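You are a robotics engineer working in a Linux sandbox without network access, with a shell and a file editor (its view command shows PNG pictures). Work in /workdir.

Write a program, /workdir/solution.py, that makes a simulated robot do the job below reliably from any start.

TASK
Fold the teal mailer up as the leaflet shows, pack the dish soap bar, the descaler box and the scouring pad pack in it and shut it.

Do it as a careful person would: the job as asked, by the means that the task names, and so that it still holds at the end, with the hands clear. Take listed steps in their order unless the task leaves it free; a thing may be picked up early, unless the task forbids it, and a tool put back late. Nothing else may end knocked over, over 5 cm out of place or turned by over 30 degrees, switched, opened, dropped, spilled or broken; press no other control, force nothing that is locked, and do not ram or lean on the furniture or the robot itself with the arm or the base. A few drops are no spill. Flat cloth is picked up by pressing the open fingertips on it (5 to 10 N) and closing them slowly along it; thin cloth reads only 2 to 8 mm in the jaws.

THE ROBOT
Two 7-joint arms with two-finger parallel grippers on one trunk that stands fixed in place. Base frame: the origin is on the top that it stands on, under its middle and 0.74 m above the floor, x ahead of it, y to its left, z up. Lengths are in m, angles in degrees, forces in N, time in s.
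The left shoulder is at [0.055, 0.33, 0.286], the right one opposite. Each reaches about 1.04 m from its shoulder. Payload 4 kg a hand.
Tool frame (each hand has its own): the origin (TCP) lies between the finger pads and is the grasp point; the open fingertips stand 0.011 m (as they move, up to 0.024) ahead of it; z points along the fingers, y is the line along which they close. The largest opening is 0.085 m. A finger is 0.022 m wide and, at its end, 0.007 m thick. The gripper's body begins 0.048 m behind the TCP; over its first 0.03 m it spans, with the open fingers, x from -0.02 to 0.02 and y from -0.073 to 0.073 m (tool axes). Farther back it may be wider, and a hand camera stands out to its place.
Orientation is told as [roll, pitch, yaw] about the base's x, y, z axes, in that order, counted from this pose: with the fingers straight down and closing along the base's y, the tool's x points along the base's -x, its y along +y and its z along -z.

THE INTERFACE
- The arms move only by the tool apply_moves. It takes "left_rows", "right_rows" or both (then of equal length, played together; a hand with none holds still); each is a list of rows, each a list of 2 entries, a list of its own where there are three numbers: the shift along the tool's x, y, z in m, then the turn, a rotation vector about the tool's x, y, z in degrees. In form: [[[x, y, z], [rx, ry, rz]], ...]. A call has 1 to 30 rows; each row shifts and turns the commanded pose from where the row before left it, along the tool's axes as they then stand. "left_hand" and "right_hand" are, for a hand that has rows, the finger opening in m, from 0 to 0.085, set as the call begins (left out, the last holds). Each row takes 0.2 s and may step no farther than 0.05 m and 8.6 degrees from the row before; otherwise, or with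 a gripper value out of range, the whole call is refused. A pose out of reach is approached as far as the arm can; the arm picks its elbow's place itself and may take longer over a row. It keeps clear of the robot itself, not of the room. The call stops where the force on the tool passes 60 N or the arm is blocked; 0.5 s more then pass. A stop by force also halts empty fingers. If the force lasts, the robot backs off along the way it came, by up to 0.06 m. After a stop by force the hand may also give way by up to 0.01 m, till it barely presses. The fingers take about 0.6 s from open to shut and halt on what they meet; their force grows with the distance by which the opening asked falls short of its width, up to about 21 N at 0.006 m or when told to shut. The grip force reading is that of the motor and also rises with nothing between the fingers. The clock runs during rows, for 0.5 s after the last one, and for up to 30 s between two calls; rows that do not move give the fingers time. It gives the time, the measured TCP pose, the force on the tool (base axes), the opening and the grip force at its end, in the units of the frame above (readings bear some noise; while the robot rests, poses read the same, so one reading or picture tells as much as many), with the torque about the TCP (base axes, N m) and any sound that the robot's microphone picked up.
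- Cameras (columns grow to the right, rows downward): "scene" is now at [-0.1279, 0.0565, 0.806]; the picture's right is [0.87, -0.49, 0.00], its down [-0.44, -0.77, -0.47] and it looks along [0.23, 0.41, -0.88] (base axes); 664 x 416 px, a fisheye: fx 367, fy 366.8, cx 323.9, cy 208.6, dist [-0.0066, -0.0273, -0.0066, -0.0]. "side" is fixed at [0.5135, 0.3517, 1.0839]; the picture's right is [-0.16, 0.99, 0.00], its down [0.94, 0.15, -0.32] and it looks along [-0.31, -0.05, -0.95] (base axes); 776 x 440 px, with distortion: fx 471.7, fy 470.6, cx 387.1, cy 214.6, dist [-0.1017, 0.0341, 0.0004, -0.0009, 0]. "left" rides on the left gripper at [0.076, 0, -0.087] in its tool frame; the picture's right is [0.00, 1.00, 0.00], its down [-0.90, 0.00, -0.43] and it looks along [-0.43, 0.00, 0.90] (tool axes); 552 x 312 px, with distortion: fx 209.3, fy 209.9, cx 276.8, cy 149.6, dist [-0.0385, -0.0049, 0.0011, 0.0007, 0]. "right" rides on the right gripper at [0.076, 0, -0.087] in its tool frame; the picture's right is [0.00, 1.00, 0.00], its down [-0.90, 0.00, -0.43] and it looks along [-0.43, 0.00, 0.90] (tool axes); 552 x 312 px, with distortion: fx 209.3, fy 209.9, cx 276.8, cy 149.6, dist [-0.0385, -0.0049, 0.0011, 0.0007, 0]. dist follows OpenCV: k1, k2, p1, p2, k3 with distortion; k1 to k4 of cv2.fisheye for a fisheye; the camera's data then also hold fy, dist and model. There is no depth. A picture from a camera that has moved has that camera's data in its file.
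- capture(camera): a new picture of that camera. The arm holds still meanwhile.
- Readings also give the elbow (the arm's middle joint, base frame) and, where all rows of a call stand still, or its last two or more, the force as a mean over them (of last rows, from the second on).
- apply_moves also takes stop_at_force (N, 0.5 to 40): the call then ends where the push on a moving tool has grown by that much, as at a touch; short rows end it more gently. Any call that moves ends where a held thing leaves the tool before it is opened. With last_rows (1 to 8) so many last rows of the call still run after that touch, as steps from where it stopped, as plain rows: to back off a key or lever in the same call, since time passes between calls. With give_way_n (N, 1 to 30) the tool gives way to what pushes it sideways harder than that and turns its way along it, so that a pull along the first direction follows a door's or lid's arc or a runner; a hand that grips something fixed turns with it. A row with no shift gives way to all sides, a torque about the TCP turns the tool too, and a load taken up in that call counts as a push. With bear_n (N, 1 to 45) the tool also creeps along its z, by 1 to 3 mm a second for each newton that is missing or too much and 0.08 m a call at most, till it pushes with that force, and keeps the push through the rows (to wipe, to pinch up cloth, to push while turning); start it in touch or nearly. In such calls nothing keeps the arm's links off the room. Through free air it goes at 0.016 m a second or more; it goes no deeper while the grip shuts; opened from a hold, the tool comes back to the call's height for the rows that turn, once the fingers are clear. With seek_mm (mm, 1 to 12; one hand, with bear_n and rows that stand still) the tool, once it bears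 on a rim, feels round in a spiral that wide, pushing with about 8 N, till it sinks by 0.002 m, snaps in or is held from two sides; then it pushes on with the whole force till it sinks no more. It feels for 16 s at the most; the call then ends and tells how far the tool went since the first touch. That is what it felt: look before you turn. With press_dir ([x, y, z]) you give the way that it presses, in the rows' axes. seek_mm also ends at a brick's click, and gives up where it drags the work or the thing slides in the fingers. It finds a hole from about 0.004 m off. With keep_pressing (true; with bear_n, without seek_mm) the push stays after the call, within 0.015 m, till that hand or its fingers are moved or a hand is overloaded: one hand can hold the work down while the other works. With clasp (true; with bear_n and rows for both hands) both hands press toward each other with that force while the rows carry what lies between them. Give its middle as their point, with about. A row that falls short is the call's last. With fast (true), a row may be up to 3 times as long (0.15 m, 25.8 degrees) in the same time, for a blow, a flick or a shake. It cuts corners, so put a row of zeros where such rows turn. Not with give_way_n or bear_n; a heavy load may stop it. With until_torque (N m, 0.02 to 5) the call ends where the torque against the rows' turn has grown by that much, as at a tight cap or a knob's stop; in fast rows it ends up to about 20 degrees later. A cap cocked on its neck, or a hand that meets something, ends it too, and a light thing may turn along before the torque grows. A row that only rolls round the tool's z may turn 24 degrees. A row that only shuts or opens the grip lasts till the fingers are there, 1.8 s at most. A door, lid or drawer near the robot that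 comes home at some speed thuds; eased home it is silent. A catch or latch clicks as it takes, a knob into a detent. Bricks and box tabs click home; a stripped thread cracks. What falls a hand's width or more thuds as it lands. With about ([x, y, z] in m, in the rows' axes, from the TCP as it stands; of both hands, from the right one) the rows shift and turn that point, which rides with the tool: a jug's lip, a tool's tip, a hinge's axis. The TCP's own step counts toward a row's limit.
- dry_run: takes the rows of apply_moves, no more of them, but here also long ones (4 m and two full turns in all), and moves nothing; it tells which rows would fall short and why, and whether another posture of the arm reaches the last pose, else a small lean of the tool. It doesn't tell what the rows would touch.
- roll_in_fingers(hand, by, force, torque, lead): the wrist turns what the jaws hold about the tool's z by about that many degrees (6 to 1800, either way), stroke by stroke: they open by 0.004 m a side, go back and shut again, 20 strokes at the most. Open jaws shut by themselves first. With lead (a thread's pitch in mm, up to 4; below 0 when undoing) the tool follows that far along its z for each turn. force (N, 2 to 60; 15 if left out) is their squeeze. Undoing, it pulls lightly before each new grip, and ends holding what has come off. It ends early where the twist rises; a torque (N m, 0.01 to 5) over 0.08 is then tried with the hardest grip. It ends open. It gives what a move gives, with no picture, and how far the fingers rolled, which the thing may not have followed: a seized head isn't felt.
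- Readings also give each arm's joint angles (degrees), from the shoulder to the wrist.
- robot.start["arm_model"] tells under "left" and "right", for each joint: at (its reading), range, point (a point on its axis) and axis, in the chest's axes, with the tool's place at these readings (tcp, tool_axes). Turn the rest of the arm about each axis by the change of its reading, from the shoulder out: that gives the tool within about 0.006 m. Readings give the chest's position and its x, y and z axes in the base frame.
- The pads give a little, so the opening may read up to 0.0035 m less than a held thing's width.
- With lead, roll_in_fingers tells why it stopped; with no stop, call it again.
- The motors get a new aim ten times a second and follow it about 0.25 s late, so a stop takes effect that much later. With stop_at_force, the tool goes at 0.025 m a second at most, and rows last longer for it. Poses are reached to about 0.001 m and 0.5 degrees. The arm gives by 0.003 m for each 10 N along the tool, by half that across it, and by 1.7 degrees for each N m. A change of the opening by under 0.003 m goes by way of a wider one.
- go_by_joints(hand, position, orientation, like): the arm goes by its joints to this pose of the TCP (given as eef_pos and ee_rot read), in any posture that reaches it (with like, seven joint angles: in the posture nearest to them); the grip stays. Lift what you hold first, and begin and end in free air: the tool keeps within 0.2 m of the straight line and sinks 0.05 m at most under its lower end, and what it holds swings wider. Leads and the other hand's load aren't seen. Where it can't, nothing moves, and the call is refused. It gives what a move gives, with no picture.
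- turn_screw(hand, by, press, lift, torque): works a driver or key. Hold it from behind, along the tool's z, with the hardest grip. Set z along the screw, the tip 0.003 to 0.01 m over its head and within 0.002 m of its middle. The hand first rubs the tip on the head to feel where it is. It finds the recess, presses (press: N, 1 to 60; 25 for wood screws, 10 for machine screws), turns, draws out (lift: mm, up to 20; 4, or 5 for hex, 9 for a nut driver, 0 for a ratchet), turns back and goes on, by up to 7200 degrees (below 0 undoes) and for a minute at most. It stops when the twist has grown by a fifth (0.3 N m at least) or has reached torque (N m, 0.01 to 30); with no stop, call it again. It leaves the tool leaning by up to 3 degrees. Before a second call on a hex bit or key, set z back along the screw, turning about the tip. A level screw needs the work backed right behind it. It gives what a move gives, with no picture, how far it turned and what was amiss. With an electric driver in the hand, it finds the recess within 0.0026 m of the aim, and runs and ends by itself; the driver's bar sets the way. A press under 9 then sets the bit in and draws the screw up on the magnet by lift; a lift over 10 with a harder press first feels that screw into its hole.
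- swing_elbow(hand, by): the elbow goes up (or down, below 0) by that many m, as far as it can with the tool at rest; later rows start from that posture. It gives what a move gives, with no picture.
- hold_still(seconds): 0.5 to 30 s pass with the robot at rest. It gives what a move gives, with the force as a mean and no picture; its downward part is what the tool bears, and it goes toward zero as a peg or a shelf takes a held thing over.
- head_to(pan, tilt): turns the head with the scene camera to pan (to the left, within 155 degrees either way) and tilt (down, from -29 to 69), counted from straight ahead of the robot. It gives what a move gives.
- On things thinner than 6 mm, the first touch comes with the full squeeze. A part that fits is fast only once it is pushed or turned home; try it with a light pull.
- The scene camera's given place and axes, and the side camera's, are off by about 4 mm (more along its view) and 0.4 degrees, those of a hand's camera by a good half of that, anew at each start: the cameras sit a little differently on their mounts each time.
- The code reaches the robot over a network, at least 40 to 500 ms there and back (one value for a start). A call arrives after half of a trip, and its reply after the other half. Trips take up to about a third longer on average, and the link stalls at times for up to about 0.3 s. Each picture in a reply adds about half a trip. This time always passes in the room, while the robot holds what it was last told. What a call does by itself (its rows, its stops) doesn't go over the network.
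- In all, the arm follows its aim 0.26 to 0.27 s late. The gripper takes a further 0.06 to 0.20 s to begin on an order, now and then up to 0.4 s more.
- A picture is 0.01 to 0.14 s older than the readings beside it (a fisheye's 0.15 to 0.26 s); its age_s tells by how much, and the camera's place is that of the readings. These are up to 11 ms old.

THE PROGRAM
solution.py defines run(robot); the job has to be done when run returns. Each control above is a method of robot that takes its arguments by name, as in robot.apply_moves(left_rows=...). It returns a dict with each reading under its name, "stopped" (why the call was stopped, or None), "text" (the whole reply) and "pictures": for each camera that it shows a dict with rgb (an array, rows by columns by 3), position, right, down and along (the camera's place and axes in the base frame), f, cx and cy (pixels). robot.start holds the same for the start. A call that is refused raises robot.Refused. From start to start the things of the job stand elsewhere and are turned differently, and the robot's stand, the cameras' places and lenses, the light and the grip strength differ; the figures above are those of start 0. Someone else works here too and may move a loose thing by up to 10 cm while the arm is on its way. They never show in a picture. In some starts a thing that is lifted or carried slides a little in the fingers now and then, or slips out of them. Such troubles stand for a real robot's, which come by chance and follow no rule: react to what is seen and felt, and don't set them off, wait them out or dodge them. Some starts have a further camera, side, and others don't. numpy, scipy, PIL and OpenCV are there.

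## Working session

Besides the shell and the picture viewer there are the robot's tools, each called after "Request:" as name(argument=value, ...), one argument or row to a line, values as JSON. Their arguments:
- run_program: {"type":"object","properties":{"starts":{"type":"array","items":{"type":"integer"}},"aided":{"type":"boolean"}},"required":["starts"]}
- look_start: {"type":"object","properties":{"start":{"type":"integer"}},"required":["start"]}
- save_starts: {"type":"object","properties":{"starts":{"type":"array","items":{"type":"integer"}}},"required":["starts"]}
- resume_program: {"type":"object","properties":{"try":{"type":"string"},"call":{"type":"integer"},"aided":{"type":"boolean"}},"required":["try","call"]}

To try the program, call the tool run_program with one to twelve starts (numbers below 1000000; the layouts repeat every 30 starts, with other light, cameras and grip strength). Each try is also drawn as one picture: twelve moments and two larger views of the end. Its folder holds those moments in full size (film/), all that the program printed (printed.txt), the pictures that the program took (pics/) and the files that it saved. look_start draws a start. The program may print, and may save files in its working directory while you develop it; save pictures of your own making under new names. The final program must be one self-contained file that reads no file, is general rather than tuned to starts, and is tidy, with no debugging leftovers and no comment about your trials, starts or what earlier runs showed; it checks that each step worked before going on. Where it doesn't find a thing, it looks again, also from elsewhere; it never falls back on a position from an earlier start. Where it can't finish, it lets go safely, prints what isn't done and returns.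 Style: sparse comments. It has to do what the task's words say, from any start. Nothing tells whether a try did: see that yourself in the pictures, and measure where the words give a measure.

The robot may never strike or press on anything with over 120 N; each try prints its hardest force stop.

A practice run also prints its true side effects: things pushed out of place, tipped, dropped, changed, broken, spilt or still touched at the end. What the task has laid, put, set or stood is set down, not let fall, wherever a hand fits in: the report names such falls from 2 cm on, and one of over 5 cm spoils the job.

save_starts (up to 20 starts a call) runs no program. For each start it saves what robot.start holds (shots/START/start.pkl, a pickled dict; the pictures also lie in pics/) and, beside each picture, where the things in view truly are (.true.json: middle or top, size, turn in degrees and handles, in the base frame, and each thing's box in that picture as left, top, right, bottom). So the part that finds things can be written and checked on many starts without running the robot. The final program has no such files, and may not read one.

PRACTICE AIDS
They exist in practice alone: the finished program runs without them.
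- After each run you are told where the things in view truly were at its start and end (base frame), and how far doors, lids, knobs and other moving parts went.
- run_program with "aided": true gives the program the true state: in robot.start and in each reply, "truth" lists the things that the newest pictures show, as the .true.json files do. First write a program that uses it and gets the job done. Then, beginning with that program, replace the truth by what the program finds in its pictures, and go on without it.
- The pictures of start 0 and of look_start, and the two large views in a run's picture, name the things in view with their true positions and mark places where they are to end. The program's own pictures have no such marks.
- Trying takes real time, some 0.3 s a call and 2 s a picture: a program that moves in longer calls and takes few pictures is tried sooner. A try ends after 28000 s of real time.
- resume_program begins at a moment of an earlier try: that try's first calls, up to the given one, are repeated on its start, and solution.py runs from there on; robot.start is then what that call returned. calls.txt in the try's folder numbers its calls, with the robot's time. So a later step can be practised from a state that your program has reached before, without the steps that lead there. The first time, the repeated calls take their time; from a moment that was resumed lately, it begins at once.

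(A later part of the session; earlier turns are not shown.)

```bash
cd /workdir; mkdir -p dev v; cat > dev/summ.py <<'E'
import pickle,json,glob,numpy as np
for s in range(40):
    st=pickle.load(open(f'shots/{s}/start.pkl','rb'))
    T={}
    for f in glob.glob(f'shots/{s}/pics/*.true.json'):
        for t in json.load(open(f))['things']: T[t['name']]=t
    m=T.get('teal mailer',{})
    print(s,m.get('centre'),m.get('size'),m.get('yaw'),T.get('teal mailer inside',{}).get('size'),'|',st['chest position'],st['arm_model']['left']['point'][0],st['arm_model']['right']['point'][0],list(st['pictures']),st['head pan, tilt'], st['left_eef_pos'],st['right_eef_pos'])
    print('     ',[(k,v['centre'],v['size'],v['yaw']) for k,v in T.items() if not k.startswith('teal')])
E
python3 dev/summ.py
```

```text
0 [0.239, 0.064, 0.002] [0.186, 0.105, 0.003] 125.0 [0.142, 0.078] | [0.0, -0.0, 0.2858] [0.06, 0.33, -0.1283] [0.06, -0.33, -0.1283] ['scene', 'right', 'left', 'side'] [60.4, 62.0] [0.0618, 0.676, 0.3193] [0.3762, 0.003, 0.3105]
      [('dish soap bar', [0.245, 0.519, 0.009], [0.085, 0.046, 0.017], 129.0), ('descaler box', [0.227, 0.669, 0.008], [0.095, 0.045, 0.016], -24.0), ('scouring pad pack', [0.09, 0.581, 0.008], [0.09, 0.048, 0.016], -140.0)]
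1 [0.279, -0.274, 0.002] [0.186, 0.105, 0.003] 102.0 [0.142, 0.078] | [0.0, -0.0001, 0.2857] [0.06, 0.33, -0.1283] [0.06, -0.33, -0.1283] ['scene', 'right', 'left', 'side'] [-34.1, 68.8] [0.5433, 0.0146, 0.303] [0.5445, -0.4872, 0.2714]
      [('dish soap bar', [0.232, 0.183, 0.009], [0.085, 0.046, 0.017], -85.0), ('descaler box', [0.013, 0.23, 0.008], [0.095, 0.045, 0.016], 3.0), ('scouring pad pack', [0.205, 0.041, 0.008], [0.09, 0.048, 0.016], 57.0), ('union nut', [0.36, 0.07, 0.013], [0.028, 0.028, 0.025], 92.0)]
2 [0.234, -0.207, 0.002] [0.186, 0.105, 0.003] 118.0 [0.142, 0.078] | [-0.0, 0.0, 0.2857] [0.06, 0.33, -0.1283] [0.06, -0.33, -0.1283] ['scene', 'right', 'left', 'side'] [-1.9, 66.1] [0.4235, 0.179, 0.2702] [0.542, -0.2343, 0.2491]
      [('dish soap bar', [0.278, 0.349, 0.009], [0.085, 0.046, 0.017], 7.0), ('descaler box', [0.056, 0.159, 0.008], [0.095, 0.045, 0.016], -137.0), ('scouring pad pack', [0.305, 0.174, 0.008], [0.09, 0.048, 0.016], -138.0), ('union nut', [0.36, 0.07, 0.013], [0.028, 0.028, 0.025], 92.0)]
3 [0.344, -0.399, 0.002] [0.186, 0.105, 0.003] 102.0 [0.142, 0.078] | [0.0, 0.0001, 0.2858] [0.06, 0.33, -0.1283] [0.06, -0.33, -0.1283] ['scene', 'right', 'left', 'side'] [-11.9, 68.8] [0.5432, -0.0096, 0.3021] [0.4705, -0.5298, 0.3051]
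      [('dish soap bar', [0.196, 0.122, 0.009], [0.085, 0.046, 0.017], 137.0), ('descaler box', [0.27, 0.299, 0.008], [0.095, 0.045, 0.016], 84.0), ('scouring pad pack', [0.06, -0.121, 0.008], [0.09, 0.048, 0.016], 62.0), ('union nut', [0.41, 0.07, 0.013], [0.028, 0.028, 0.025], 92.0)]
4 [0.09, -0.136, 0.002] [0.186, 0.105, 0.003] 31.0 [0.142, 0.078] | [-0.0, 0.0, 0.2859] [0.06, 0.33, -0.1283] [0.06, -0.33, -0.1283] ['scene', 'right', 'left', 'side'] [-2.4, 60.0] [0.4003, 0.2265, 0.3097] [0.4405, -0.1316, 0.2669]
      [('dish soap bar', [0.386, 0.326, 0.009], [0.085, 0.046, 0.017], -128.0), ('descaler box', [0.49, 0.139, 0.008], [0.095, 0.045, 0.016], -50.0), ('scouring pad pack', [0.241, 0.194, 0.008], [0.09, 0.048, 0.016], 32.0), ('union nut', [0.375, 0.007, 0.013], [0.028, 0.028, 0.025], 47.0)]
5 [0.253, -0.268, 0.002] [0.186, 0.105, 0.003] 106.0 [0.142, 0.078] | [0.0001, 0.0001, 0.286] [0.06, 0.33, -0.1283] [0.06, -0.33, -0.1283] ['scene', 'right', 'left', 'side'] [8.4, 54.8] [0.3763, 0.004, 0.2681] [0.5106, -0.3774, 0.2824]
      [('dish soap bar', [0.139, 0.244, 0.009], [0.085, 0.046, 0.017], -168.0), ('descaler box', [0.12, 0.099, 0.008], [0.095, 0.045, 0.016], 17.0), ('scouring pad pack', [0.274, 0.078, 0.008], [0.09, 0.048, 0.016], -145.0), ('union nut', [0.36, 0.07, 0.013], [0.028, 0.028, 0.025], 92.0)]
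6 [0.231, -0.287, 0.002] [0.186, 0.105, 0.003] 65.0 [0.142, 0.078] | [0.0, -0.0001, 0.2857] [0.06, 0.33, -0.1283] [0.06, -0.33, -0.1283] ['scene', 'right', 'left', 'side'] [-28.6, 68.8] [0.5343, 0.0989, 0.2406] [0.4504, -0.3046, 0.2465]
      [('dish soap bar', [0.242, 0.322, 0.009], [0.085, 0.046, 0.017], 176.0), ('descaler box', [0.306, 0.224, 0.008], [0.095, 0.045, 0.016], -40.0), ('scouring pad pack', [0.081, 0.133, 0.008], [0.09, 0.048, 0.016], -56.0), ('union nut', [0.31, 0.12, 0.013], [0.028, 0.028, 0.025], 92.0)]
7 [0.272, -0.311, 0.002] [0.186, 0.105, 0.003] 67.0 [0.142, 0.078] | [-0.0, -0.0, 0.2858] [0.06, 0.33, -0.1283] [0.06, -0.33, -0.1283] ['scene', 'right', 'left', 'side'] [12.9, 59.1] [0.5433, 0.0148, 0.3142] [0.4772, -0.4333, 0.3334]
      [('dish soap bar', [0.28, 0.279, 0.009], [0.085, 0.046, 0.017], 154.0), ('descaler box', [0.348, 0.166, 0.008], [0.095, 0.045, 0.016], -38.0), ('scouring pad pack', [0.224, -0.058, 0.008], [0.09, 0.048, 0.016], 175.0), ('union nut', [0.36, 0.07, 0.013], [0.028, 0.028, 0.025], 92.0)]
8 [0.044, -0.149, 0.002] [0.186, 0.105, 0.003] 61.0 [0.142, 0.078] | [-0.0002, -0.0001, 0.2859] [0.06, 0.33, -0.1283] [0.06, -0.33, -0.1283] ['scene', 'right', 'left', 'side'] [20.5, 62.7] [0.4148, 0.3511, 0.3427] [0.4475, -0.1058, 0.2943]
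      [('dish soap bar', [0.304, 0.32, 0.009], [0.085, 0.046, 0.017], -23.0), ('descaler box', [0.286, 0.103, 0.008], [0.095, 0.045, 0.016], 42.0), ('scouring pad pack', [0.207, 0.23, 0.008], [0.09, 0.048, 0.016], -132.0), ('union nut', [0.375, 0.007, 0.013], [0.028, 0.028, 0.025], 47.0)]
9 [0.146, -0.139, 0.002] [0.186, 0.105, 0.003] 16.0 [0.142, 0.078] | [0.0, -0.0001, 0.2856] [0.06, 0.33, -0.1283] [0.06, -0.33, -0.1283] ['scene', 'right', 'left', 'side'] [-10.6, 52.4] [0.4451, 0.3116, 0.3409] [0.499, -0.3354, 0.244]
      [('dish soap bar', [0.303, 0.407, 0.009], [0.085, 0.046, 0.017], -90.0), ('descaler box', [0.695, 0.262, 0.008], [0.095, 0.045, 0.016], 111.0), ('scouring pad pack', [0.388, 0.316, 0.008], [0.09, 0.048, 0.016], -56.0), ('union nut', [0.516, 0.078, 0.013], [0.028, 0.028, 0.025], 47.0)]
10 [0.127, -0.152, 0.002] [0.186, 0.105, 0.003] 17.0 [0.142, 0.078] | [0.0001, 0.0, 0.2859] [0.06, 0.33, -0.1283] [0.06, -0.33, -0.1283] ['scene', 'right', 'left', 'side'] [5.2, 55.4] [0.4685, 0.2754, 0.2428] [0.4992, -0.3351, 0.243]
      [('dish soap bar', [0.431, 0.122, 0.009], [0.085, 0.046, 0.017], -132.0), ('descaler box', [0.402, 0.425, 0.008], [0.095, 0.045, 0.016], 73.0), ('scouring pad pack', [0.354, 0.184, 0.008], [0.09, 0.048, 0.016], -151.0), ('union nut', [0.445, 0.007, 0.013], [0.028, 0.028, 0.025], 47.0)]
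11 [0.269, -0.382, 0.002] [0.186, 0.105, 0.003] 48.0 [0.142, 0.078] | [0.0001, -0.0001, 0.2857] [0.06, 0.33, -0.1283] [0.06, -0.33, -0.1283] ['scene', 'right', 'left', 'side'] [-17.7, 68.8] [0.5404, 0.058, 0.3146] [0.4399, -0.3194, 0.2726]
      [('dish soap bar', [0.038, 0.229, 0.009], [0.085, 0.046, 0.017], 174.0), ('descaler box', [0.281, 0.327, 0.008], [0.095, 0.045, 0.016], 180.0), ('scouring pad pack', [0.217, 0.173, 0.008], [0.09, 0.048, 0.016], 14.0), ('union nut', [0.36, 0.07, 0.013], [0.028, 0.028, 0.025], 92.0)]
12 [0.243, -0.378, 0.002] [0.186, 0.105, 0.003] 89.0 [0.142, 0.078] | [0.0001, -0.0, 0.2857] [0.06, 0.33, -0.1283] [0.06, -0.33, -0.1283] ['scene', 'right', 'left', 'side'] [-19.0, 68.8] [0.5765, 0.0182, 0.2529] [0.483, -0.4824, 0.2911]
      [('dish soap bar', [0.295, 0.245, 0.009], [0.085, 0.046, 0.017], 89.0), ('descaler box', [0.193, 0.245, 0.008], [0.095, 0.045, 0.016], 43.0), ('scouring pad pack', [0.268, 0.035, 0.008], [0.09, 0.048, 0.016], 113.0), ('union nut', [0.36, 0.07, 0.013], [0.028, 0.028, 0.025], 92.0)]
13 [0.289, -0.324, 0.002] [0.186, 0.105, 0.003] 123.0 [0.142, 0.078] | [0.0, -0.0, 0.2858] [0.06, 0.33, -0.1283] [0.06, -0.33, -0.1283] ['scene', 'right', 'left', 'side'] [9.3, 68.8] [0.5426, 0.0316, 0.3415] [0.4464, -0.3929, 0.2492]
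      [('dish soap bar', [0.022, 0.213, 0.009], [0.085, 0.046, 0.017], -39.0), ('descaler box', [0.243, 0.236, 0.008], [0.095, 0.045, 0.016], -63.0), ('scouring pad pack', [0.144, -0.031, 0.008], [0.09, 0.048, 0.016], -109.0), ('union nut', [0.36, 0.07, 0.013], [0.028, 0.028, 0.025], 92.0)]
14 [0.15, -0.133, 0.002] [0.186, 0.105, 0.003] 79.0 [0.142, 0.078] | [0.0002, 0.0, 0.2858] [0.06, 0.33, -0.1283] [0.06, -0.33, -0.1283] ['scene', 'right', 'left', 'side'] [32.5, 57.7] [0.4761, 0.4244, 0.3352] [0.3729, -0.0477, 0.3153]
      [('dish soap bar', [0.499, 0.376, 0.009], [0.085, 0.046, 0.017], -47.0), ('descaler box', [0.459, 0.18, 0.008], [0.095, 0.045, 0.016], -152.0), ('scouring pad pack', [0.223, 0.382, 0.008], [0.09, 0.048, 0.016], -124.0), ('union nut', [0.445, 0.078, 0.013], [0.028, 0.028, 0.025], 47.0)]
15 [0.228, -0.289, 0.002] [0.186, 0.105, 0.003] 69.0 [0.142, 0.078] | [0.0004, -0.0001, 0.2858] [0.06, 0.33, -0.1283] [0.06, -0.33, -0.1283] ['scene', 'right', 'left', 'side'] [13.5, 57.2] [0.5401, 0.0591, 0.3214] [0.4977, -0.3764, 0.2699]
      [('dish soap bar', [0.17, 0.286, 0.009], [0.085, 0.046, 0.017], -18.0), ('descaler box', [0.308, 0.231, 0.008], [0.095, 0.045, 0.016], -173.0), ('scouring pad pack', [0.186, 0.004, 0.008], [0.09, 0.048, 0.016], 14.0), ('union nut', [0.31, 0.12, 0.013], [0.028, 0.028, 0.025], 92.0)]
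16 [0.106, -0.12, 0.002] [0.186, 0.105, 0.003] 50.0 [0.142, 0.078] | [0.0002, -0.0, 0.2858] [0.06, 0.33, -0.1283] [0.06, -0.33, -0.1283] ['scene', 'right', 'left', 'side'] [-1.2, 68.8] [0.4469, 0.3663, 0.3263] [0.4495, -0.0964, 0.2945]
      [('dish soap bar', [0.097, 0.098, 0.01], [0.085, 0.046, 0.017], -8.0), ('descaler box', [0.47, 0.266, 0.008], [0.095, 0.045, 0.016], -131.0), ('scouring pad pack', [0.292, 0.259, 0.008], [0.09, 0.048, 0.016], 127.0), ('union nut', [0.375, 0.007, 0.013], [0.028, 0.028, 0.025], 47.0)]
17 [0.307, -0.368, 0.002] [0.186, 0.105, 0.003] 79.0 [0.142, 0.078] | [0.0002, 0.0001, 0.2857] [0.06, 0.33, -0.1283] [0.06, -0.33, -0.1283] ['scene', 'right', 'left', 'side'] [13.9, 58.4] [0.452, -0.0847, 0.242] [0.4899, -0.5711, 0.2546]
      [('dish soap bar', [0.266, 0.182, 0.009], [0.085, 0.046, 0.017], -126.0), ('descaler box', [0.149, 0.18, 0.008], [0.095, 0.045, 0.016], -142.0), ('scouring pad pack', [0.121, -0.036, 0.008], [0.09, 0.048, 0.016], -91.0), ('union nut', [0.36, 0.07, 0.013], [0.028, 0.028, 0.025], 92.0)]
18 [0.283, -0.284, 0.002] [0.186, 0.105, 0.003] 101.0 [0.142, 0.078] | [0.0001, -0.0002, 0.2859] [0.06, 0.33, -0.1283] [0.06, -0.33, -0.1283] ['scene', 'right', 'left', 'side'] [-3.0, 48.3] [0.5416, 0.0423, 0.336] [0.4555, -0.2965, 0.3385]
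      [('dish soap bar', [0.165, 0.195, 0.009], [0.085, 0.046, 0.017], -26.0), ('descaler box', [0.338, 0.188, 0.008], [0.095, 0.045, 0.016], 160.0), ('scouring pad pack', [0.287, 0.065, 0.008], [0.09, 0.048, 0.016], -80.0), ('union nut', [0.36, 0.07, 0.013], [0.028, 0.028, 0.025], 92.0)]
19 [0.218, -0.295, 0.002] [0.186, 0.105, 0.003] 102.0 [0.142, 0.078] | [-0.0001, -0.0002, 0.2858] [0.06, 0.33, -0.1283] [0.06, -0.33, -0.1283] ['scene', 'right', 'left', 'side'] [29.2, 68.8] [0.4508, 0.0908, 0.2619] [0.5121, -0.4217, 0.2876]
      [('dish soap bar', [0.022, 0.173, 0.009], [0.085, 0.046, 0.017], 93.0), ('descaler box', [0.234, 0.261, 0.008], [0.095, 0.045, 0.016], -163.0), ('scouring pad pack', [0.142, 0.171, 0.008], [0.09, 0.048, 0.016], 172.0), ('union nut', [0.31, 0.17, 0.013], [0.028, 0.028, 0.025], 92.0)]
20 [0.253, -0.019, 0.002] [0.186, 0.105, 0.003] 93.0 [0.142, 0.078] | [0.0001, 0.0, 0.2858] [0.06, 0.33, -0.1283] [0.06, -0.33, -0.1283] ['scene', 'right', 'left', 'side'] [9.6, 71.1] [0.4349, 0.6142, 0.3141] [0.3759, 0.0173, 0.2779]
      [('dish soap bar', [0.254, 0.475, 0.009], [0.085, 0.046, 0.017], 57.0), ('descaler box', [-0.003, 0.202, 0.008], [0.095, 0.045, 0.016], 38.0), ('scouring pad pack', [0.221, 0.384, 0.008], [0.09, 0.048, 0.016], -179.0)]
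21 [0.26, -0.245, 0.002] [0.186, 0.105, 0.003] 99.0 [0.142, 0.078] | [0.0002, 0.0, 0.2858] [0.06, 0.33, -0.1283] [0.06, -0.33, -0.1283] ['scene', 'right', 'left', 'side'] [19.9, 68.8] [0.5379, 0.0782, 0.3232] [0.4626, -0.2856, 0.263]
      [('dish soap bar', [0.245, 0.291, 0.009], [0.085, 0.046, 0.017], 48.0), ('descaler box', [0.269, 0.174, 0.008], [0.095, 0.045, 0.016], 153.0), ('scouring pad pack', [0.101, -0.006, 0.008], [0.09, 0.048, 0.016], -87.0), ('union nut', [0.36, 0.07, 0.013], [0.028, 0.028, 0.025], 92.0)]
22 [0.251, -0.236, 0.002] [0.186, 0.105, 0.003] 54.0 [0.142, 0.078] | [0.0001, 0.0, 0.2857] [0.06, 0.33, -0.1283] [0.06, -0.33, -0.1283] ['scene', 'right', 'left', 'side'] [15.1, 47.3] [0.4484, 0.1013, 0.3104] [0.4878, -0.2403, 0.304]
      [('dish soap bar', [0.164, 0.266, 0.009], [0.085, 0.046, 0.017], 45.0), ('descaler box', [0.298, 0.195, 0.008], [0.095, 0.045, 0.016], -177.0), ('scouring pad pack', [0.111, 0.104, 0.008], [0.09, 0.048, 0.016], -36.0), ('union nut', [0.36, 0.07, 0.013], [0.028, 0.028, 0.025], 92.0)]
23 [0.255, -0.343, 0.002] [0.186, 0.105, 0.003] 57.0 [0.142, 0.078] | [-0.0002, 0.0, 0.2861] [0.06, 0.33, -0.1283] [0.06, -0.33, -0.1283] ['scene', 'right', 'left', 'side'] [-16.5, 68.8] [0.5391, 0.0686, 0.3091] [0.4602, -0.4304, 0.2602]
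      [('dish soap bar', [0.226, 0.392, 0.009], [0.085, 0.046, 0.017], 136.0), ('descaler box', [0.104, 0.167, 0.008], [0.095, 0.045, 0.016], 104.0), ('scouring pad pack', [0.228, -0.029, 0.008], [0.09, 0.048, 0.016], -127.0), ('union nut', [0.31, 0.12, 0.013], [0.028, 0.028, 0.025], 92.0)]
24 [0.206, -0.15, 0.002] [0.186, 0.105, 0.003] 108.0 [0.142, 0.078] | [-0.0, 0.0001, 0.2857] [0.06, 0.33, -0.1283] [0.06, -0.33, -0.1283] ['scene', 'right', 'left', 'side'] [15.4, 49.4] [0.4802, 0.5796, 0.2668] [0.3756, 0.0223, 0.281]
      [('dish soap bar', [0.008, 0.476, 0.009], [0.085, 0.046, 0.017], 107.0), ('descaler box', [0.205, 0.62, 0.008], [0.095, 0.045, 0.016], -66.0), ('scouring pad pack', [0.096, 0.174, 0.008], [0.09, 0.048, 0.016], 172.0), ('union nut', [0.31, 0.32, 0.013], [0.028, 0.028, 0.025], 92.0)]
25 [0.202, -0.039, 0.002] [0.186, 0.105, 0.003] 139.0 [0.142, 0.078] | [0.0001, 0.0001, 0.2858] [0.06, 0.33, -0.1283] [0.06, -0.33, -0.1283] ['scene', 'right', 'left', 'side'] [63.2, 68.8] [0.5018, 0.5461, 0.2398] [0.3742, 0.0378, 0.2705]
      [('dish soap bar', [0.092, 0.584, 0.009], [0.085, 0.046, 0.017], 5.0), ('descaler box', [0.225, 0.489, 0.008], [0.095, 0.045, 0.016], -155.0), ('scouring pad pack', [0.084, 0.233, 0.008], [0.09, 0.048, 0.016], -173.0), ('union nut', [0.31, 0.32, 0.013], [0.028, 0.028, 0.025], 92.0)]
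26 [0.258, -0.312, 0.002] [0.186, 0.105, 0.003] 117.0 [0.142, 0.078] | [-0.0, -0.0001, 0.286] [0.06, 0.33, -0.1283] [0.06, -0.33, -0.1283] ['scene', 'right', 'left', 'side'] [1.3, 63.8] [0.4498, 0.0949, 0.2981] [0.3688, -0.2748, 0.325]
      [('dish soap bar', [0.238, 0.13, 0.009], [0.085, 0.046, 0.017], 102.0), ('descaler box', [0.283, 0.277, 0.008], [0.095, 0.045, 0.016], -48.0), ('scouring pad pack', [0.007, 0.231, 0.008], [0.09, 0.048, 0.016], -176.0), ('union nut', [0.31, 0.12, 0.013], [0.028, 0.028, 0.025], 92.0)]
27 [0.263, -0.261, 0.002] [0.186, 0.105, 0.003] 113.0 [0.142, 0.078] | [-0.0001, 0.0001, 0.2859] [0.06, 0.33, -0.1283] [0.06, -0.33, -0.1283] ['scene', 'right', 'left', 'side'] [21.7, 68.8] [0.4448, 0.117, 0.2614] [0.3669, -0.2777, 0.3367]
      [('dish soap bar', [0.314, 0.228, 0.009], [0.085, 0.046, 0.017], 26.0), ('descaler box', [0.155, 0.209, 0.008], [0.095, 0.045, 0.016], 157.0), ('scouring pad pack', [0.193, 0.086, 0.008], [0.09, 0.048, 0.016], -6.0), ('union nut', [0.36, 0.07, 0.013], [0.028, 0.028, 0.025], 92.0)]
28 [0.214, -0.317, 0.002] [0.186, 0.105, 0.003] 66.0 [0.142, 0.078] | [-0.0001, -0.0, 0.2859] [0.06, 0.33, -0.1283] [0.06, -0.33, -0.1283] ['scene', 'right', 'left', 'side'] [3.9, 59.9] [0.4207, 0.1854, 0.3189] [0.4025, -0.2221, 0.2854]
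      [('dish soap bar', [0.22, 0.154, 0.009], [0.085, 0.046, 0.017], 66.0), ('descaler box', [0.303, 0.36, 0.008], [0.095, 0.045, 0.016], 166.0), ('scouring pad pack', [0.169, 0.355, 0.008], [0.09, 0.048, 0.016], -5.0), ('union nut', [0.31, 0.12, 0.013], [0.028, 0.028, 0.025], 92.0)]
29 [0.244, -0.182, 0.002] [0.186, 0.105, 0.003] 80.0 [0.142, 0.078] | [-0.0001, 0.0001, 0.2858] [0.06, 0.33, -0.1283] [0.06, -0.33, -0.1283] ['scene', 'right', 'left', 'side'] [36.1, 49.0] [0.3774, 0.5006, 0.312] [0.3759, -0.0134, 0.3326]
      [('dish soap bar', [0.152, 0.531, 0.009], [0.085, 0.046, 0.017], -152.0), ('descaler box', [0.275, 0.366, 0.008], [0.095, 0.045, 0.016], 33.0), ('scouring pad pack', [0.04, 0.232, 0.008], [0.09, 0.048, 0.016], 11.0), ('union nut', [0.31, 0.22, 0.013], [0.028, 0.028, 0.025], 92.0)]
30 [0.239, 0.064, 0.002] [0.186, 0.105, 0.003] 125.0 [0.142, 0.078] | [-0.0001, -0.0, 0.2858] [0.06, 0.33, -0.1283] [0.06, -0.33, -0.1283] ['scene', 'right', 'left', 'side'] [45.8, 68.8] [0.0623, 0.6769, 0.3344] [0.3754, 0.0237, 0.3111]
      [('dish soap bar', [0.245, 0.519, 0.009], [0.085, 0.046, 0.017], 129.0), ('descaler box', [0.227, 0.669, 0.008], [0.095, 0.045, 0.016], -24.0), ('scouring pad pack', [0.09, 0.58, 0.008], [0.09, 0.048, 0.016], -140.0)]
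31 [0.279, -0.274, 0.002] [0.186, 0.105, 0.003] 102.0 [0.142, 0.078] | [0.0001, -0.0001, 0.2859] [0.06, 0.33, -0.1283] [0.06, -0.33, -0.1283] ['scene', 'right', 'left', 'side'] [-30.7, 68.8] [0.5347, 0.0967, 0.2636] [0.5216, -0.379, 0.2899]
      [('dish soap bar', [0.232, 0.183, 0.009], [0.085, 0.046, 0.017], -85.0), ('descaler box', [0.013, 0.23, 0.008], [0.095, 0.045, 0.016], 3.0), ('scouring pad pack', [0.205, 0.041, 0.008], [0.09, 0.048, 0.016], 57.0), ('union nut', [0.36, 0.07, 0.013], [0.028, 0.028, 0.025], 92.0)]
32 [0.234, -0.207, 0.002] [0.186, 0.105, 0.003] 118.0 [0.142, 0.078] | [-0.0001, 0.0001, 0.2858] [0.06, 0.33, -0.1283] [0.06, -0.33, -0.1283] ['scene', 'right', 'left', 'side'] [29.9, 58.7] [0.4327, 0.1555, 0.257] [0.4438, -0.1208, 0.2542]
      [('dish soap bar', [0.278, 0.349, 0.009], [0.085, 0.046, 0.017], 7.0), ('descaler box', [0.056, 0.159, 0.008], [0.095, 0.045, 0.016], -137.0), ('scouring pad pack', [0.305, 0.174, 0.008], [0.09, 0.048, 0.016], -138.0), ('union nut', [0.36, 0.07, 0.013], [0.028, 0.028, 0.025], 92.0)]
33 [0.344, -0.399, 0.002] [0.186, 0.105, 0.003] 102.0 [0.142, 0.078] | [0.0002, -0.0, 0.2856] [0.06, 0.33, -0.1283] [0.06, -0.33, -0.1283] ['scene', 'right', 'left', 'side'] [-0.9, 65.0] [0.4536, -0.0753, 0.3414] [0.4733, -0.5851, 0.2831]
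      [('dish soap bar', [0.196, 0.122, 0.009], [0.085, 0.046, 0.017], 137.0), ('descaler box', [0.27, 0.299, 0.008], [0.095, 0.045, 0.016], 84.0), ('scouring pad pack', [0.06, -0.121, 0.008], [0.09, 0.048, 0.016], 62.0), ('union nut', [0.41, 0.07, 0.013], [0.028, 0.028, 0.025], 92.0)]
34 [0.09, -0.136, 0.002] [0.186, 0.105, 0.003] 31.0 [0.142, 0.078] | [0.0002, 0.0, 0.2858] [0.06, 0.33, -0.1283] [0.06, -0.33, -0.1283] ['scene', 'right', 'left', 'side'] [-13.9, 68.8] [0.3617, 0.2838, 0.3301] [0.4499, -0.095, 0.2814]
      [('dish soap bar', [0.386, 0.326, 0.009], [0.085, 0.046, 0.017], -128.0), ('descaler box', [0.49, 0.139, 0.008], [0.095, 0.045, 0.016], -50.0), ('scouring pad pack', [0.241, 0.194, 0.008], [0.09, 0.048, 0.016], 32.0), ('union nut', [0.375, 0.007, 0.013], [0.028, 0.028, 0.025], 47.0)]
35 [0.253, -0.268, 0.002] [0.186, 0.105, 0.003] 106.0 [0.142, 0.078] | [-0.0001, -0.0, 0.286] [0.06, 0.33, -0.1283] [0.06, -0.33, -0.1283] ['scene', 'right', 'left', 'side'] [-9.3, 68.8] [0.451, 0.09, 0.2332] [0.4599, -0.4259, 0.2564]
      [('dish soap bar', [0.139, 0.244, 0.009], [0.085, 0.046, 0.017], -168.0), ('descaler box', [0.12, 0.099, 0.008], [0.095, 0.045, 0.016], 17.0), ('scouring pad pack', [0.274, 0.078, 0.008], [0.09, 0.048, 0.016], -145.0), ('union nut', [0.36, 0.07, 0.013], [0.028, 0.028, 0.025], 92.0)]
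36 [0.231, -0.287, 0.002] [0.186, 0.105, 0.003] 65.0 [0.142, 0.078] | [0.0002, 0.0, 0.2857] [0.06, 0.33, -0.1283] [0.06, -0.33, -0.1283] ['scene', 'right', 'left', 'side'] [25.1, 68.8] [0.4486, 0.1007, 0.2546] [0.4831, -0.2488, 0.2753]
      [('dish soap bar', [0.242, 0.322, 0.009], [0.085, 0.046, 0.017], 176.0), ('descaler box', [0.306, 0.224, 0.008], [0.095, 0.045, 0.016], -40.0), ('scouring pad pack', [0.081, 0.133, 0.008], [0.09, 0.048, 0.016], -56.0), ('union nut', [0.31, 0.12, 0.013], [0.028, 0.028, 0.025], 92.0)]
37 [0.272, -0.311, 0.002] [0.186, 0.105, 0.003] 67.0 [0.142, 0.078] | [-0.0, -0.0002, 0.2857] [0.06, 0.33, -0.1283] [0.06, -0.33, -0.1283] ['scene', 'right', 'left', 'side'] [-25.0, 45.5] [0.5373, 0.0816, 0.311] [0.5226, -0.3932, 0.2862]
      [('dish soap bar', [0.28, 0.279, 0.009], [0.085, 0.046, 0.017], 154.0), ('descaler box', [0.348, 0.166, 0.008], [0.095, 0.045, 0.016], -38.0), ('scouring pad pack', [0.224, -0.058, 0.008], [0.09, 0.048, 0.016], 175.0), ('union nut', [0.36, 0.07, 0.013], [0.028, 0.028, 0.025], 92.0)]
38 [0.044, -0.149, 0.002] [0.186, 0.105, 0.003] 61.0 [0.142, 0.078] | [-0.0002, -0.0, 0.2859] [0.06, 0.33, -0.1283] [0.06, -0.33, -0.1283] ['scene', 'right', 'left', 'side'] [11.0, 68.8] [0.412, 0.3548, 0.3425] [0.4466, -0.1098, 0.2767]
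      [('dish soap bar', [0.304, 0.32, 0.009], [0.085, 0.046, 0.017], -23.0), ('descaler box', [0.286, 0.103, 0.008], [0.095, 0.045, 0.016], 42.0), ('scouring pad pack', [0.207, 0.23, 0.008], [0.09, 0.048, 0.016], -132.0), ('union nut', [0.375, 0.007, 0.013], [0.028, 0.028, 0.025], 47.0)]
39 [0.146, -0.139, 0.002] [0.186, 0.105, 0.003] 16.0 [0.142, 0.078] | [0.0, 0.0, 0.2859] [0.06, 0.33, -0.1283] [0.06, -0.33, -0.1283] ['scene', 'right', 'left', 'side'] [1.5, 68.8] [0.47, 0.4741, 0.246] [0.4989, -0.3354, 0.246]
      [('dish soap bar', [0.303, 0.407, 0.009], [0.085, 0.046, 0.017], -90.0), ('descaler box', [0.695, 0.262, 0.008], [0.095, 0.045, 0.016], 111.0), ('scouring pad pack', [0.388, 0.316, 0.008], [0.09, 0.048, 0.016], -56.0)]
```

```bash
cd /workdir; python3 -c "
import cv2,numpy as np
ims=[cv2.imread(f'shots/{s}/pics/000_side.png') for s in range(0,6)]
print([i.shape for i in ims])
cv2.imwrite('v/a.png',np.vstack([np.hstack(ims[i:i+2]) for i in range(0,6,2)]))
"
```

```text
[(440, 776, 3), (440, 776, 3), (440, 776, 3), (440, 776, 3), (440, 776, 3), (440, 776, 3)]
```

View /workdir/v/a.png

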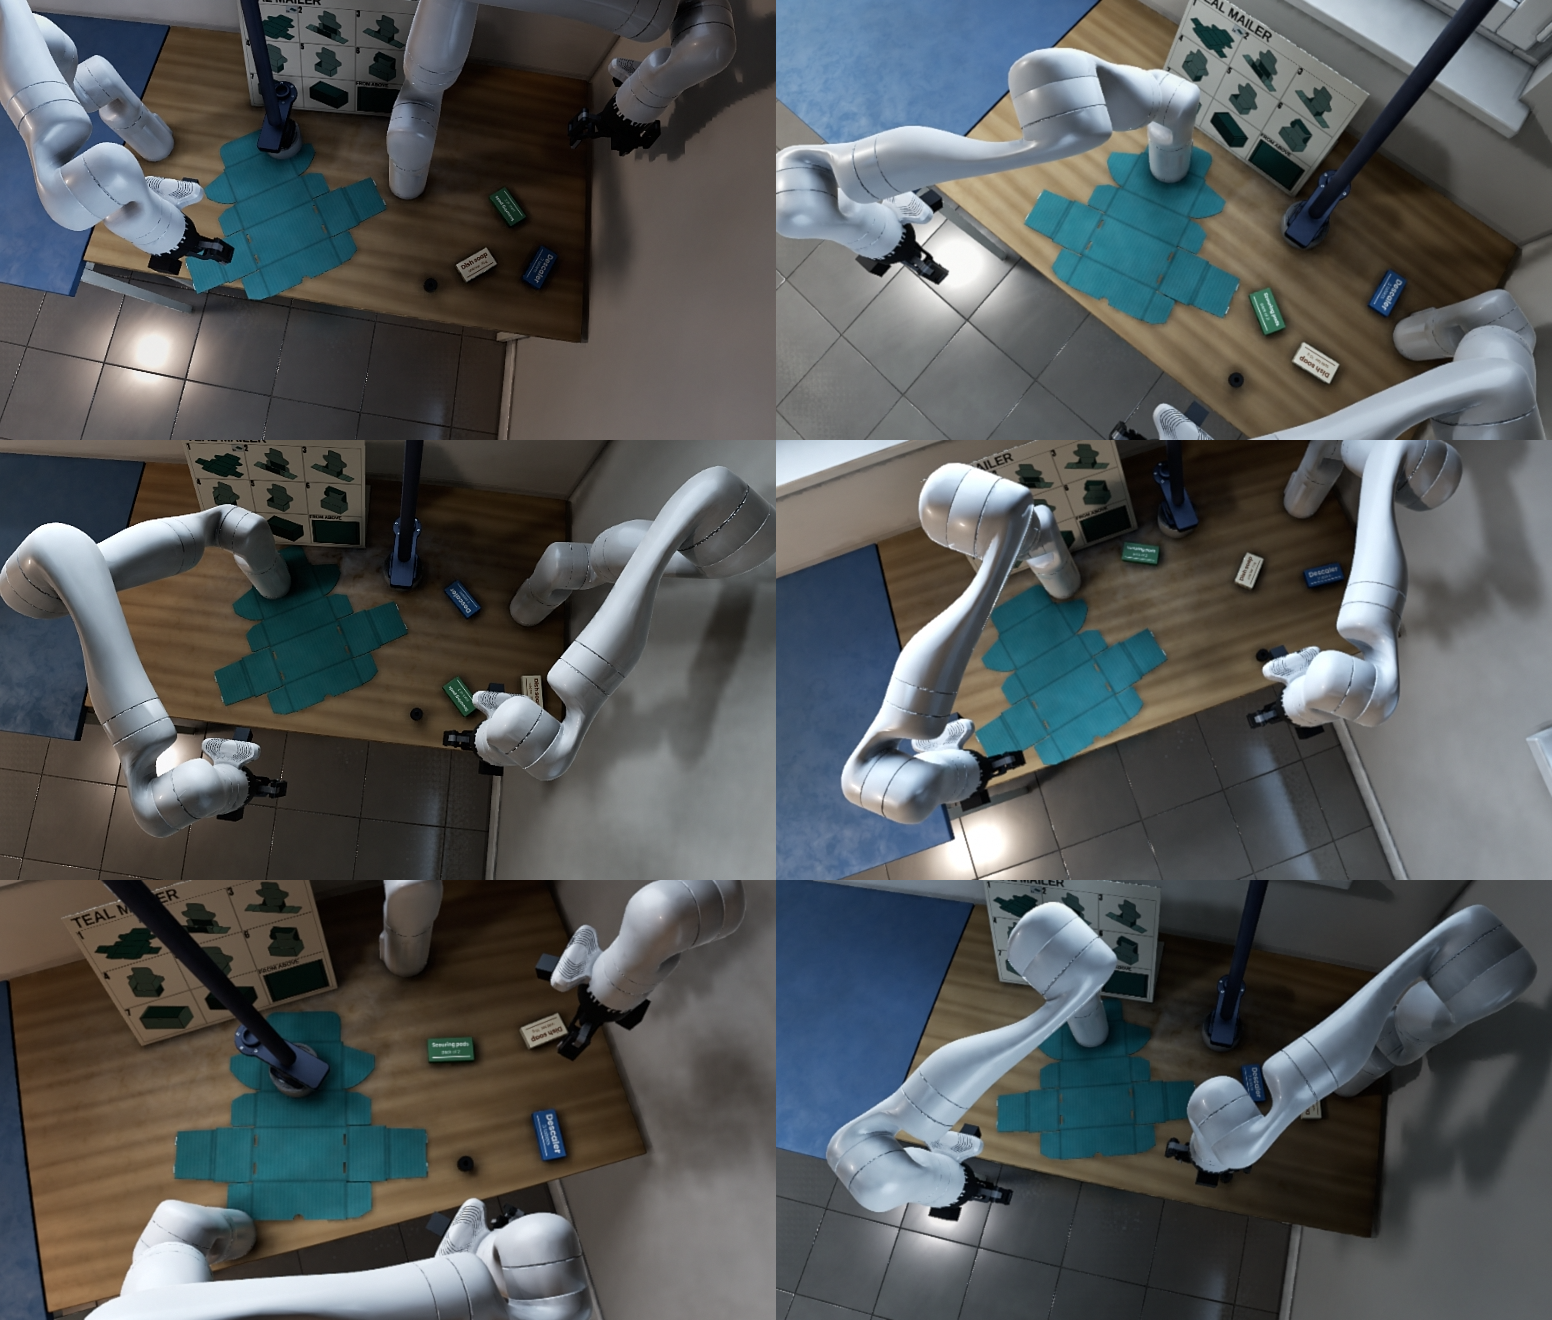

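```bash
cd /workdir; cat > dev/cam.py <<'E'
import numpy as np, cv2, json, pickle, glob
def project(p, P):
    P=np.asarray(P,float)-np.asarray(p['position'])
    x=P@np.asarray(p['right']);y=P@np.asarray(p['down']);z=P@np.asarray(p['along'])
    d=p.get('dist',[0]*5)
    if p.get('model')=='fisheye':
        r=np.hypot(x,y)+1e-12; th=np.arctan2(r,z); t2=th*th
        td=th*(1+d[0]*t2+d[1]*t2**2+d[2]*t2**3+d[3]*t2**4)
        a=x/r*td;b=y/r*td; ok=th<1.35
    else:
        zz=np.maximum(z,1e-6);a=x/zz;b=y/zz;r2=a*a+b*b; ok=(z>0.01)&(r2<4)
        k=1+d[0]*r2+d[1]*r2**2+d[4]*r2**3
        a,b=a*k+2*d[2]*a*b+d[3]*(r2+2*a*a), b*k+d[2]*(r2+2*b*b)+2*d[3]*a*b
    u=p['f']*a+p['cx'];v=p.get('fy',p['f'])*b+p['cy']
    return np.stack([np.where(ok,u,-1e4),np.where(ok,v,-1e4)],-1)
def ortho(p,x0,x1,y0,y1,res,z=0,org=(0,0),yaw=0):
    xs=np.arange(x0,x1,res);ys=np.arange(y0,y1,res)
    X,Y=np.meshgrid(xs,ys,indexing='ij')
    c,s=np.cos(np.radians(yaw)),np.sin(np.radians(yaw))
    uv=project(p,np.stack([org[0]+c*X-s*Y,org[1]+s*X+c*Y,np.full_like(X,z)],-1)).astype(np.float32)
    return cv2.remap(np.ascontiguousarray(p['rgb']),uv[...,0],uv[...,1],cv2.INTER_CUBIC)
def load(path):
    p=json.load(open(path.replace('.png','.json')));p['rgb']=cv2.imread(path)[...,::-1].copy();return p
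def start(s): return pickle.load(open(f'/workdir/shots/{s}/start.pkl','rb'))
def truth(s):
    T={}
    for f in glob.glob(f'/workdir/shots/{s}/pics/*.true.json'):
        for t in json.load(open(f))['things']: T[t['name']]=t
    return T
def save(n,im): cv2.imwrite('/workdir/v/'+n,np.ascontiguousarray(im[...,::-1]) if im.ndim==3 else im)
def grid(ims,n):
    h=max(i.shape[0] for i in ims);w=max(i.shape[1] for i in ims)
    ims=[np.pad(i,((0,h-i.shape[0]),(0,w-i.shape[1]),(0,0))) for i in ims]
    while len(ims)%n: ims.append(np.zeros_like(ims[0]))
    return np.vstack([np.hstack(ims[i:i+n]) for i in range(0,len(ims),n)])
E
python3 - <<'E'
import sys; sys.path.insert(0,'dev')
from cam import *
ims=[]
for s in range(30):
    st=start(s);im=ortho(st['pictures']['side'],-0.35,0.75,-0.8,0.8,0.005)
    im=(255*(im/255.)**0.7).astype(np.uint8)
    for x,y in [(0.06,0.33),(0.06,-0.33),(0,0)]:
        cv2.circle(im,(int((y+0.8)/0.005),int((x+0.35)/0.005)),9,(255,0,0),1)
    cv2.putText(im,str(s),(5,20),0,0.7,(255,255,0),2);ims.append(im)
save('a.png',grid(ims,5))
for k,v in truth(4).items(): print(v)
E
```

```text
{'name': 'teal mailer', 'centre': [0.09, -0.136, 0.002], 'size': [0.186, 0.105, 0.003], 'yaw': 31.0, 'tilt': 0, 'foot_top_z': [0.0, 0.003], 'box': [2, -111, 115, -3]}
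{'name': 'dish soap bar', 'centre': [0.386, 0.326, 0.009], 'size': [0.085, 0.046, 0.017], 'yaw': -128.0, 'tilt': 0, 'foot_top_z': [0.0, 0.017], 'box': [306, 63, 357, 113]}
{'name': 'teal mailer inside', 'top': [0.088, -0.132, 0.003], 'size': [0.142, 0.078], 'yaw': 31.0}
{'name': 'descaler box', 'centre': [0.49, 0.139, 0.008], 'size': [0.095, 0.045, 0.016], 'yaw': -50.0, 'tilt': 0, 'foot_top_z': [0.0, 0.016], 'box': [211, 117, 259, 163]}
{'name': 'scouring pad pack', 'centre': [0.241, 0.194, 0.008], 'size': [0.09, 0.048, 0.016], 'yaw': 32.0, 'tilt': 0, 'foot_top_z': [0.0, 0.016], 'box': [225, -45, 283, 32]}
{'name': 'union nut', 'centre': [0.375, 0.007, 0.013], 'size': [0.028, 0.028, 0.025], 'yaw': 47.0, 'tilt': 0, 'foot_top_z': [0.0, 0.025], 'box': [146, 75, 168, 93]}
{'name': 'teal mailer right inner wall', 'centre': [0.269, -0.028, 0.002], 'handles': [[0.293, -0.014, 0.002]], 'moves': 'turns', 'axis': [0.51, -0.86, 0.0], 'pivot': [0.238, -0.047, 0.002], 'now': 0.0, 'shut_open': [90.0, 0.0], 'box': [90, -21, 163, 56]}
{'name': 'teal mailer right front ear', 'centre': [0.232, -0.153, 0.002], 'handles': [[0.245, -0.141, 0.002]], 'moves': 'turns', 'axis': [0.51, -0.86, 0.0], 'pivot': [0.213, -0.166, 0.002], 'now': -0.0, 'shut_open': [90.0, 0.0], 'box': [33, -26, 79, 26]}
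{'name': 'teal mailer right wall top', 'centre': [0.235, -0.048, 0.002], 'moves': 'turns', 'axis': [0.51, -0.86, 0.0], 'pivot': [0.232, -0.05, 0.002], 'now': 0.0, 'shut_open': [90.0, 0.0], 'box': [90, -23, 133, 18]}
{'name': 'teal mailer right outer wall', 'centre': [0.201, -0.069, 0.002], 'moves': 'turns', 'axis': [0.51, -0.86, 0.0], 'pivot': [0.17, -0.088, 0.002], 'now': -0.0, 'shut_open': [90.0, 0.0], 'box': [55, -72, 138, 20]}
{'name': 'teal mailer front wall', 'centre': [0.135, -0.212, 0.002], 'moves': 'turns', 'axis': [-0.86, -0.51, 0.0], 'pivot': [0.117, -0.181, 0.002], 'now': -0.0, 'shut_open': [90.0, 0.0], 'box': [-21, -100, 84, 34]}
{'name': 'teal mailer right back ear', 'centre': [0.142, -0.002, 0.002], 'handles': [[0.159, 0.003, 0.002]], 'moves': 'turns', 'axis': [0.51, -0.86, 0.0], 'pivot': [0.121, -0.012, 0.002], 'now': 0.0, 'shut_open': [90.0, 0.0], 'box': [97, -104, 151, -40]}
```

View /workdir/v/a.png

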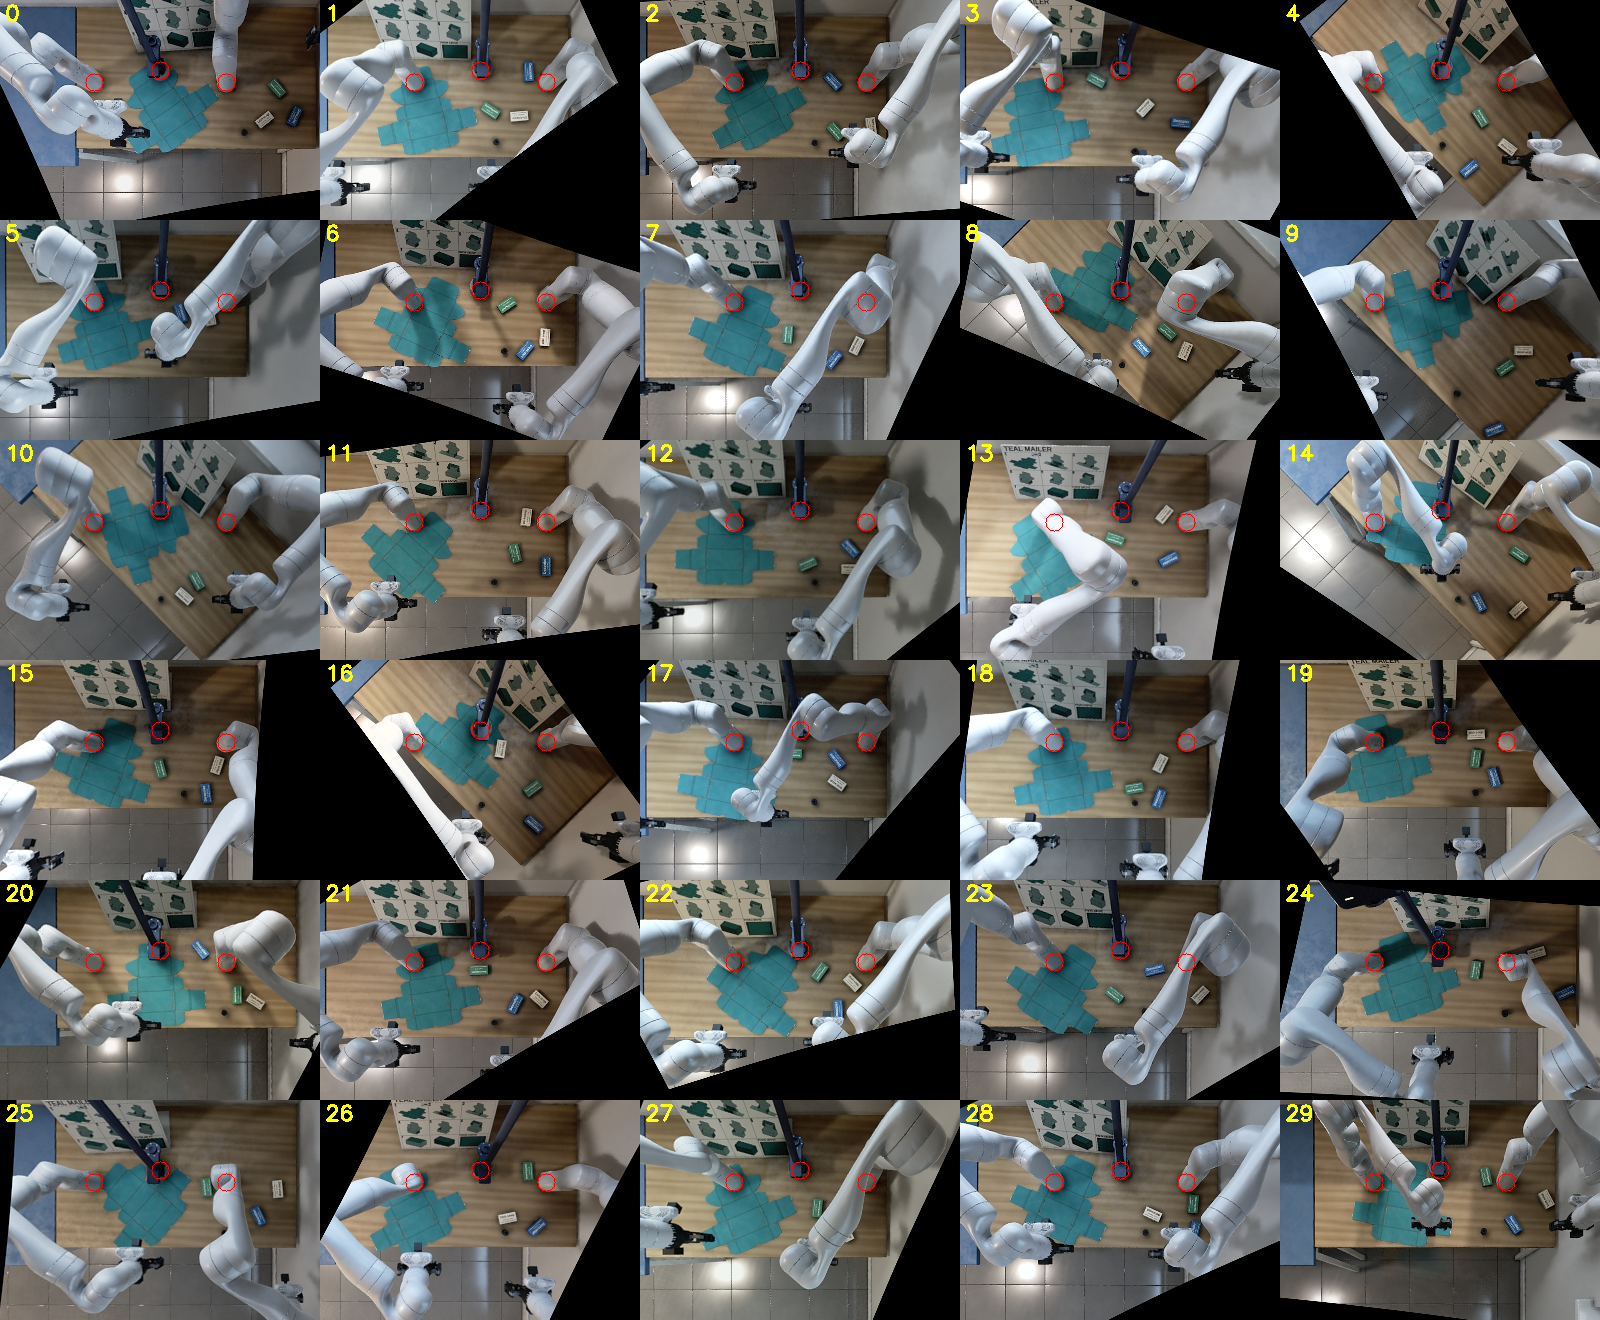

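Request:
look_start(
  start=3,
)

```text
time_s: 0.0
left_eef_pos: [0.5432, -0.0096, 0.3021]
left_ee_rot: [0.0, 0.0, 0.0]
left_wrist_force: [0.5, 0.0, 0.0]
left_torque: [0.0, 0.01, -0.02]
left_gripper_width: 0.085
left_grip_force: 0.0
left_joint angles: [29.1, 42.0, -15.4, 47.0, 10.3, 92.0, 139.7]
left_elbow: [0.3096, 0.1987, 0.5991]
right_eef_pos: [0.4705, -0.5298, 0.3051]
right_ee_rot: [0.0, 0.0, 0.0]
right_wrist_force: [0.7, -0.7, -0.2]
right_torque: [0.01, 0.01, -0.01]
right_gripper_width: 0.0851
right_grip_force: 0.1
right_joint angles: [-0.9, 22.9, 38.1, 82.2, -14.1, 79.8, -140.7]
right_elbow: [0.2259, -0.3399, 0.6739]
chest position: [0.0, 0.0001, 0.2858]
chest axes: [[1.0, -0.0002, 0.0], [0.0002, 1.0, 0.0], [0.0, 0.0, 1.0]]
head pan, tilt: [-11.9, 68.8]
pictures: runs/003_start3/pics/000_scene.png, runs/003_start3/pics/000_right.png, runs/003_start3/pics/000_left.png, runs/003_start3/pics/000_side.png
```

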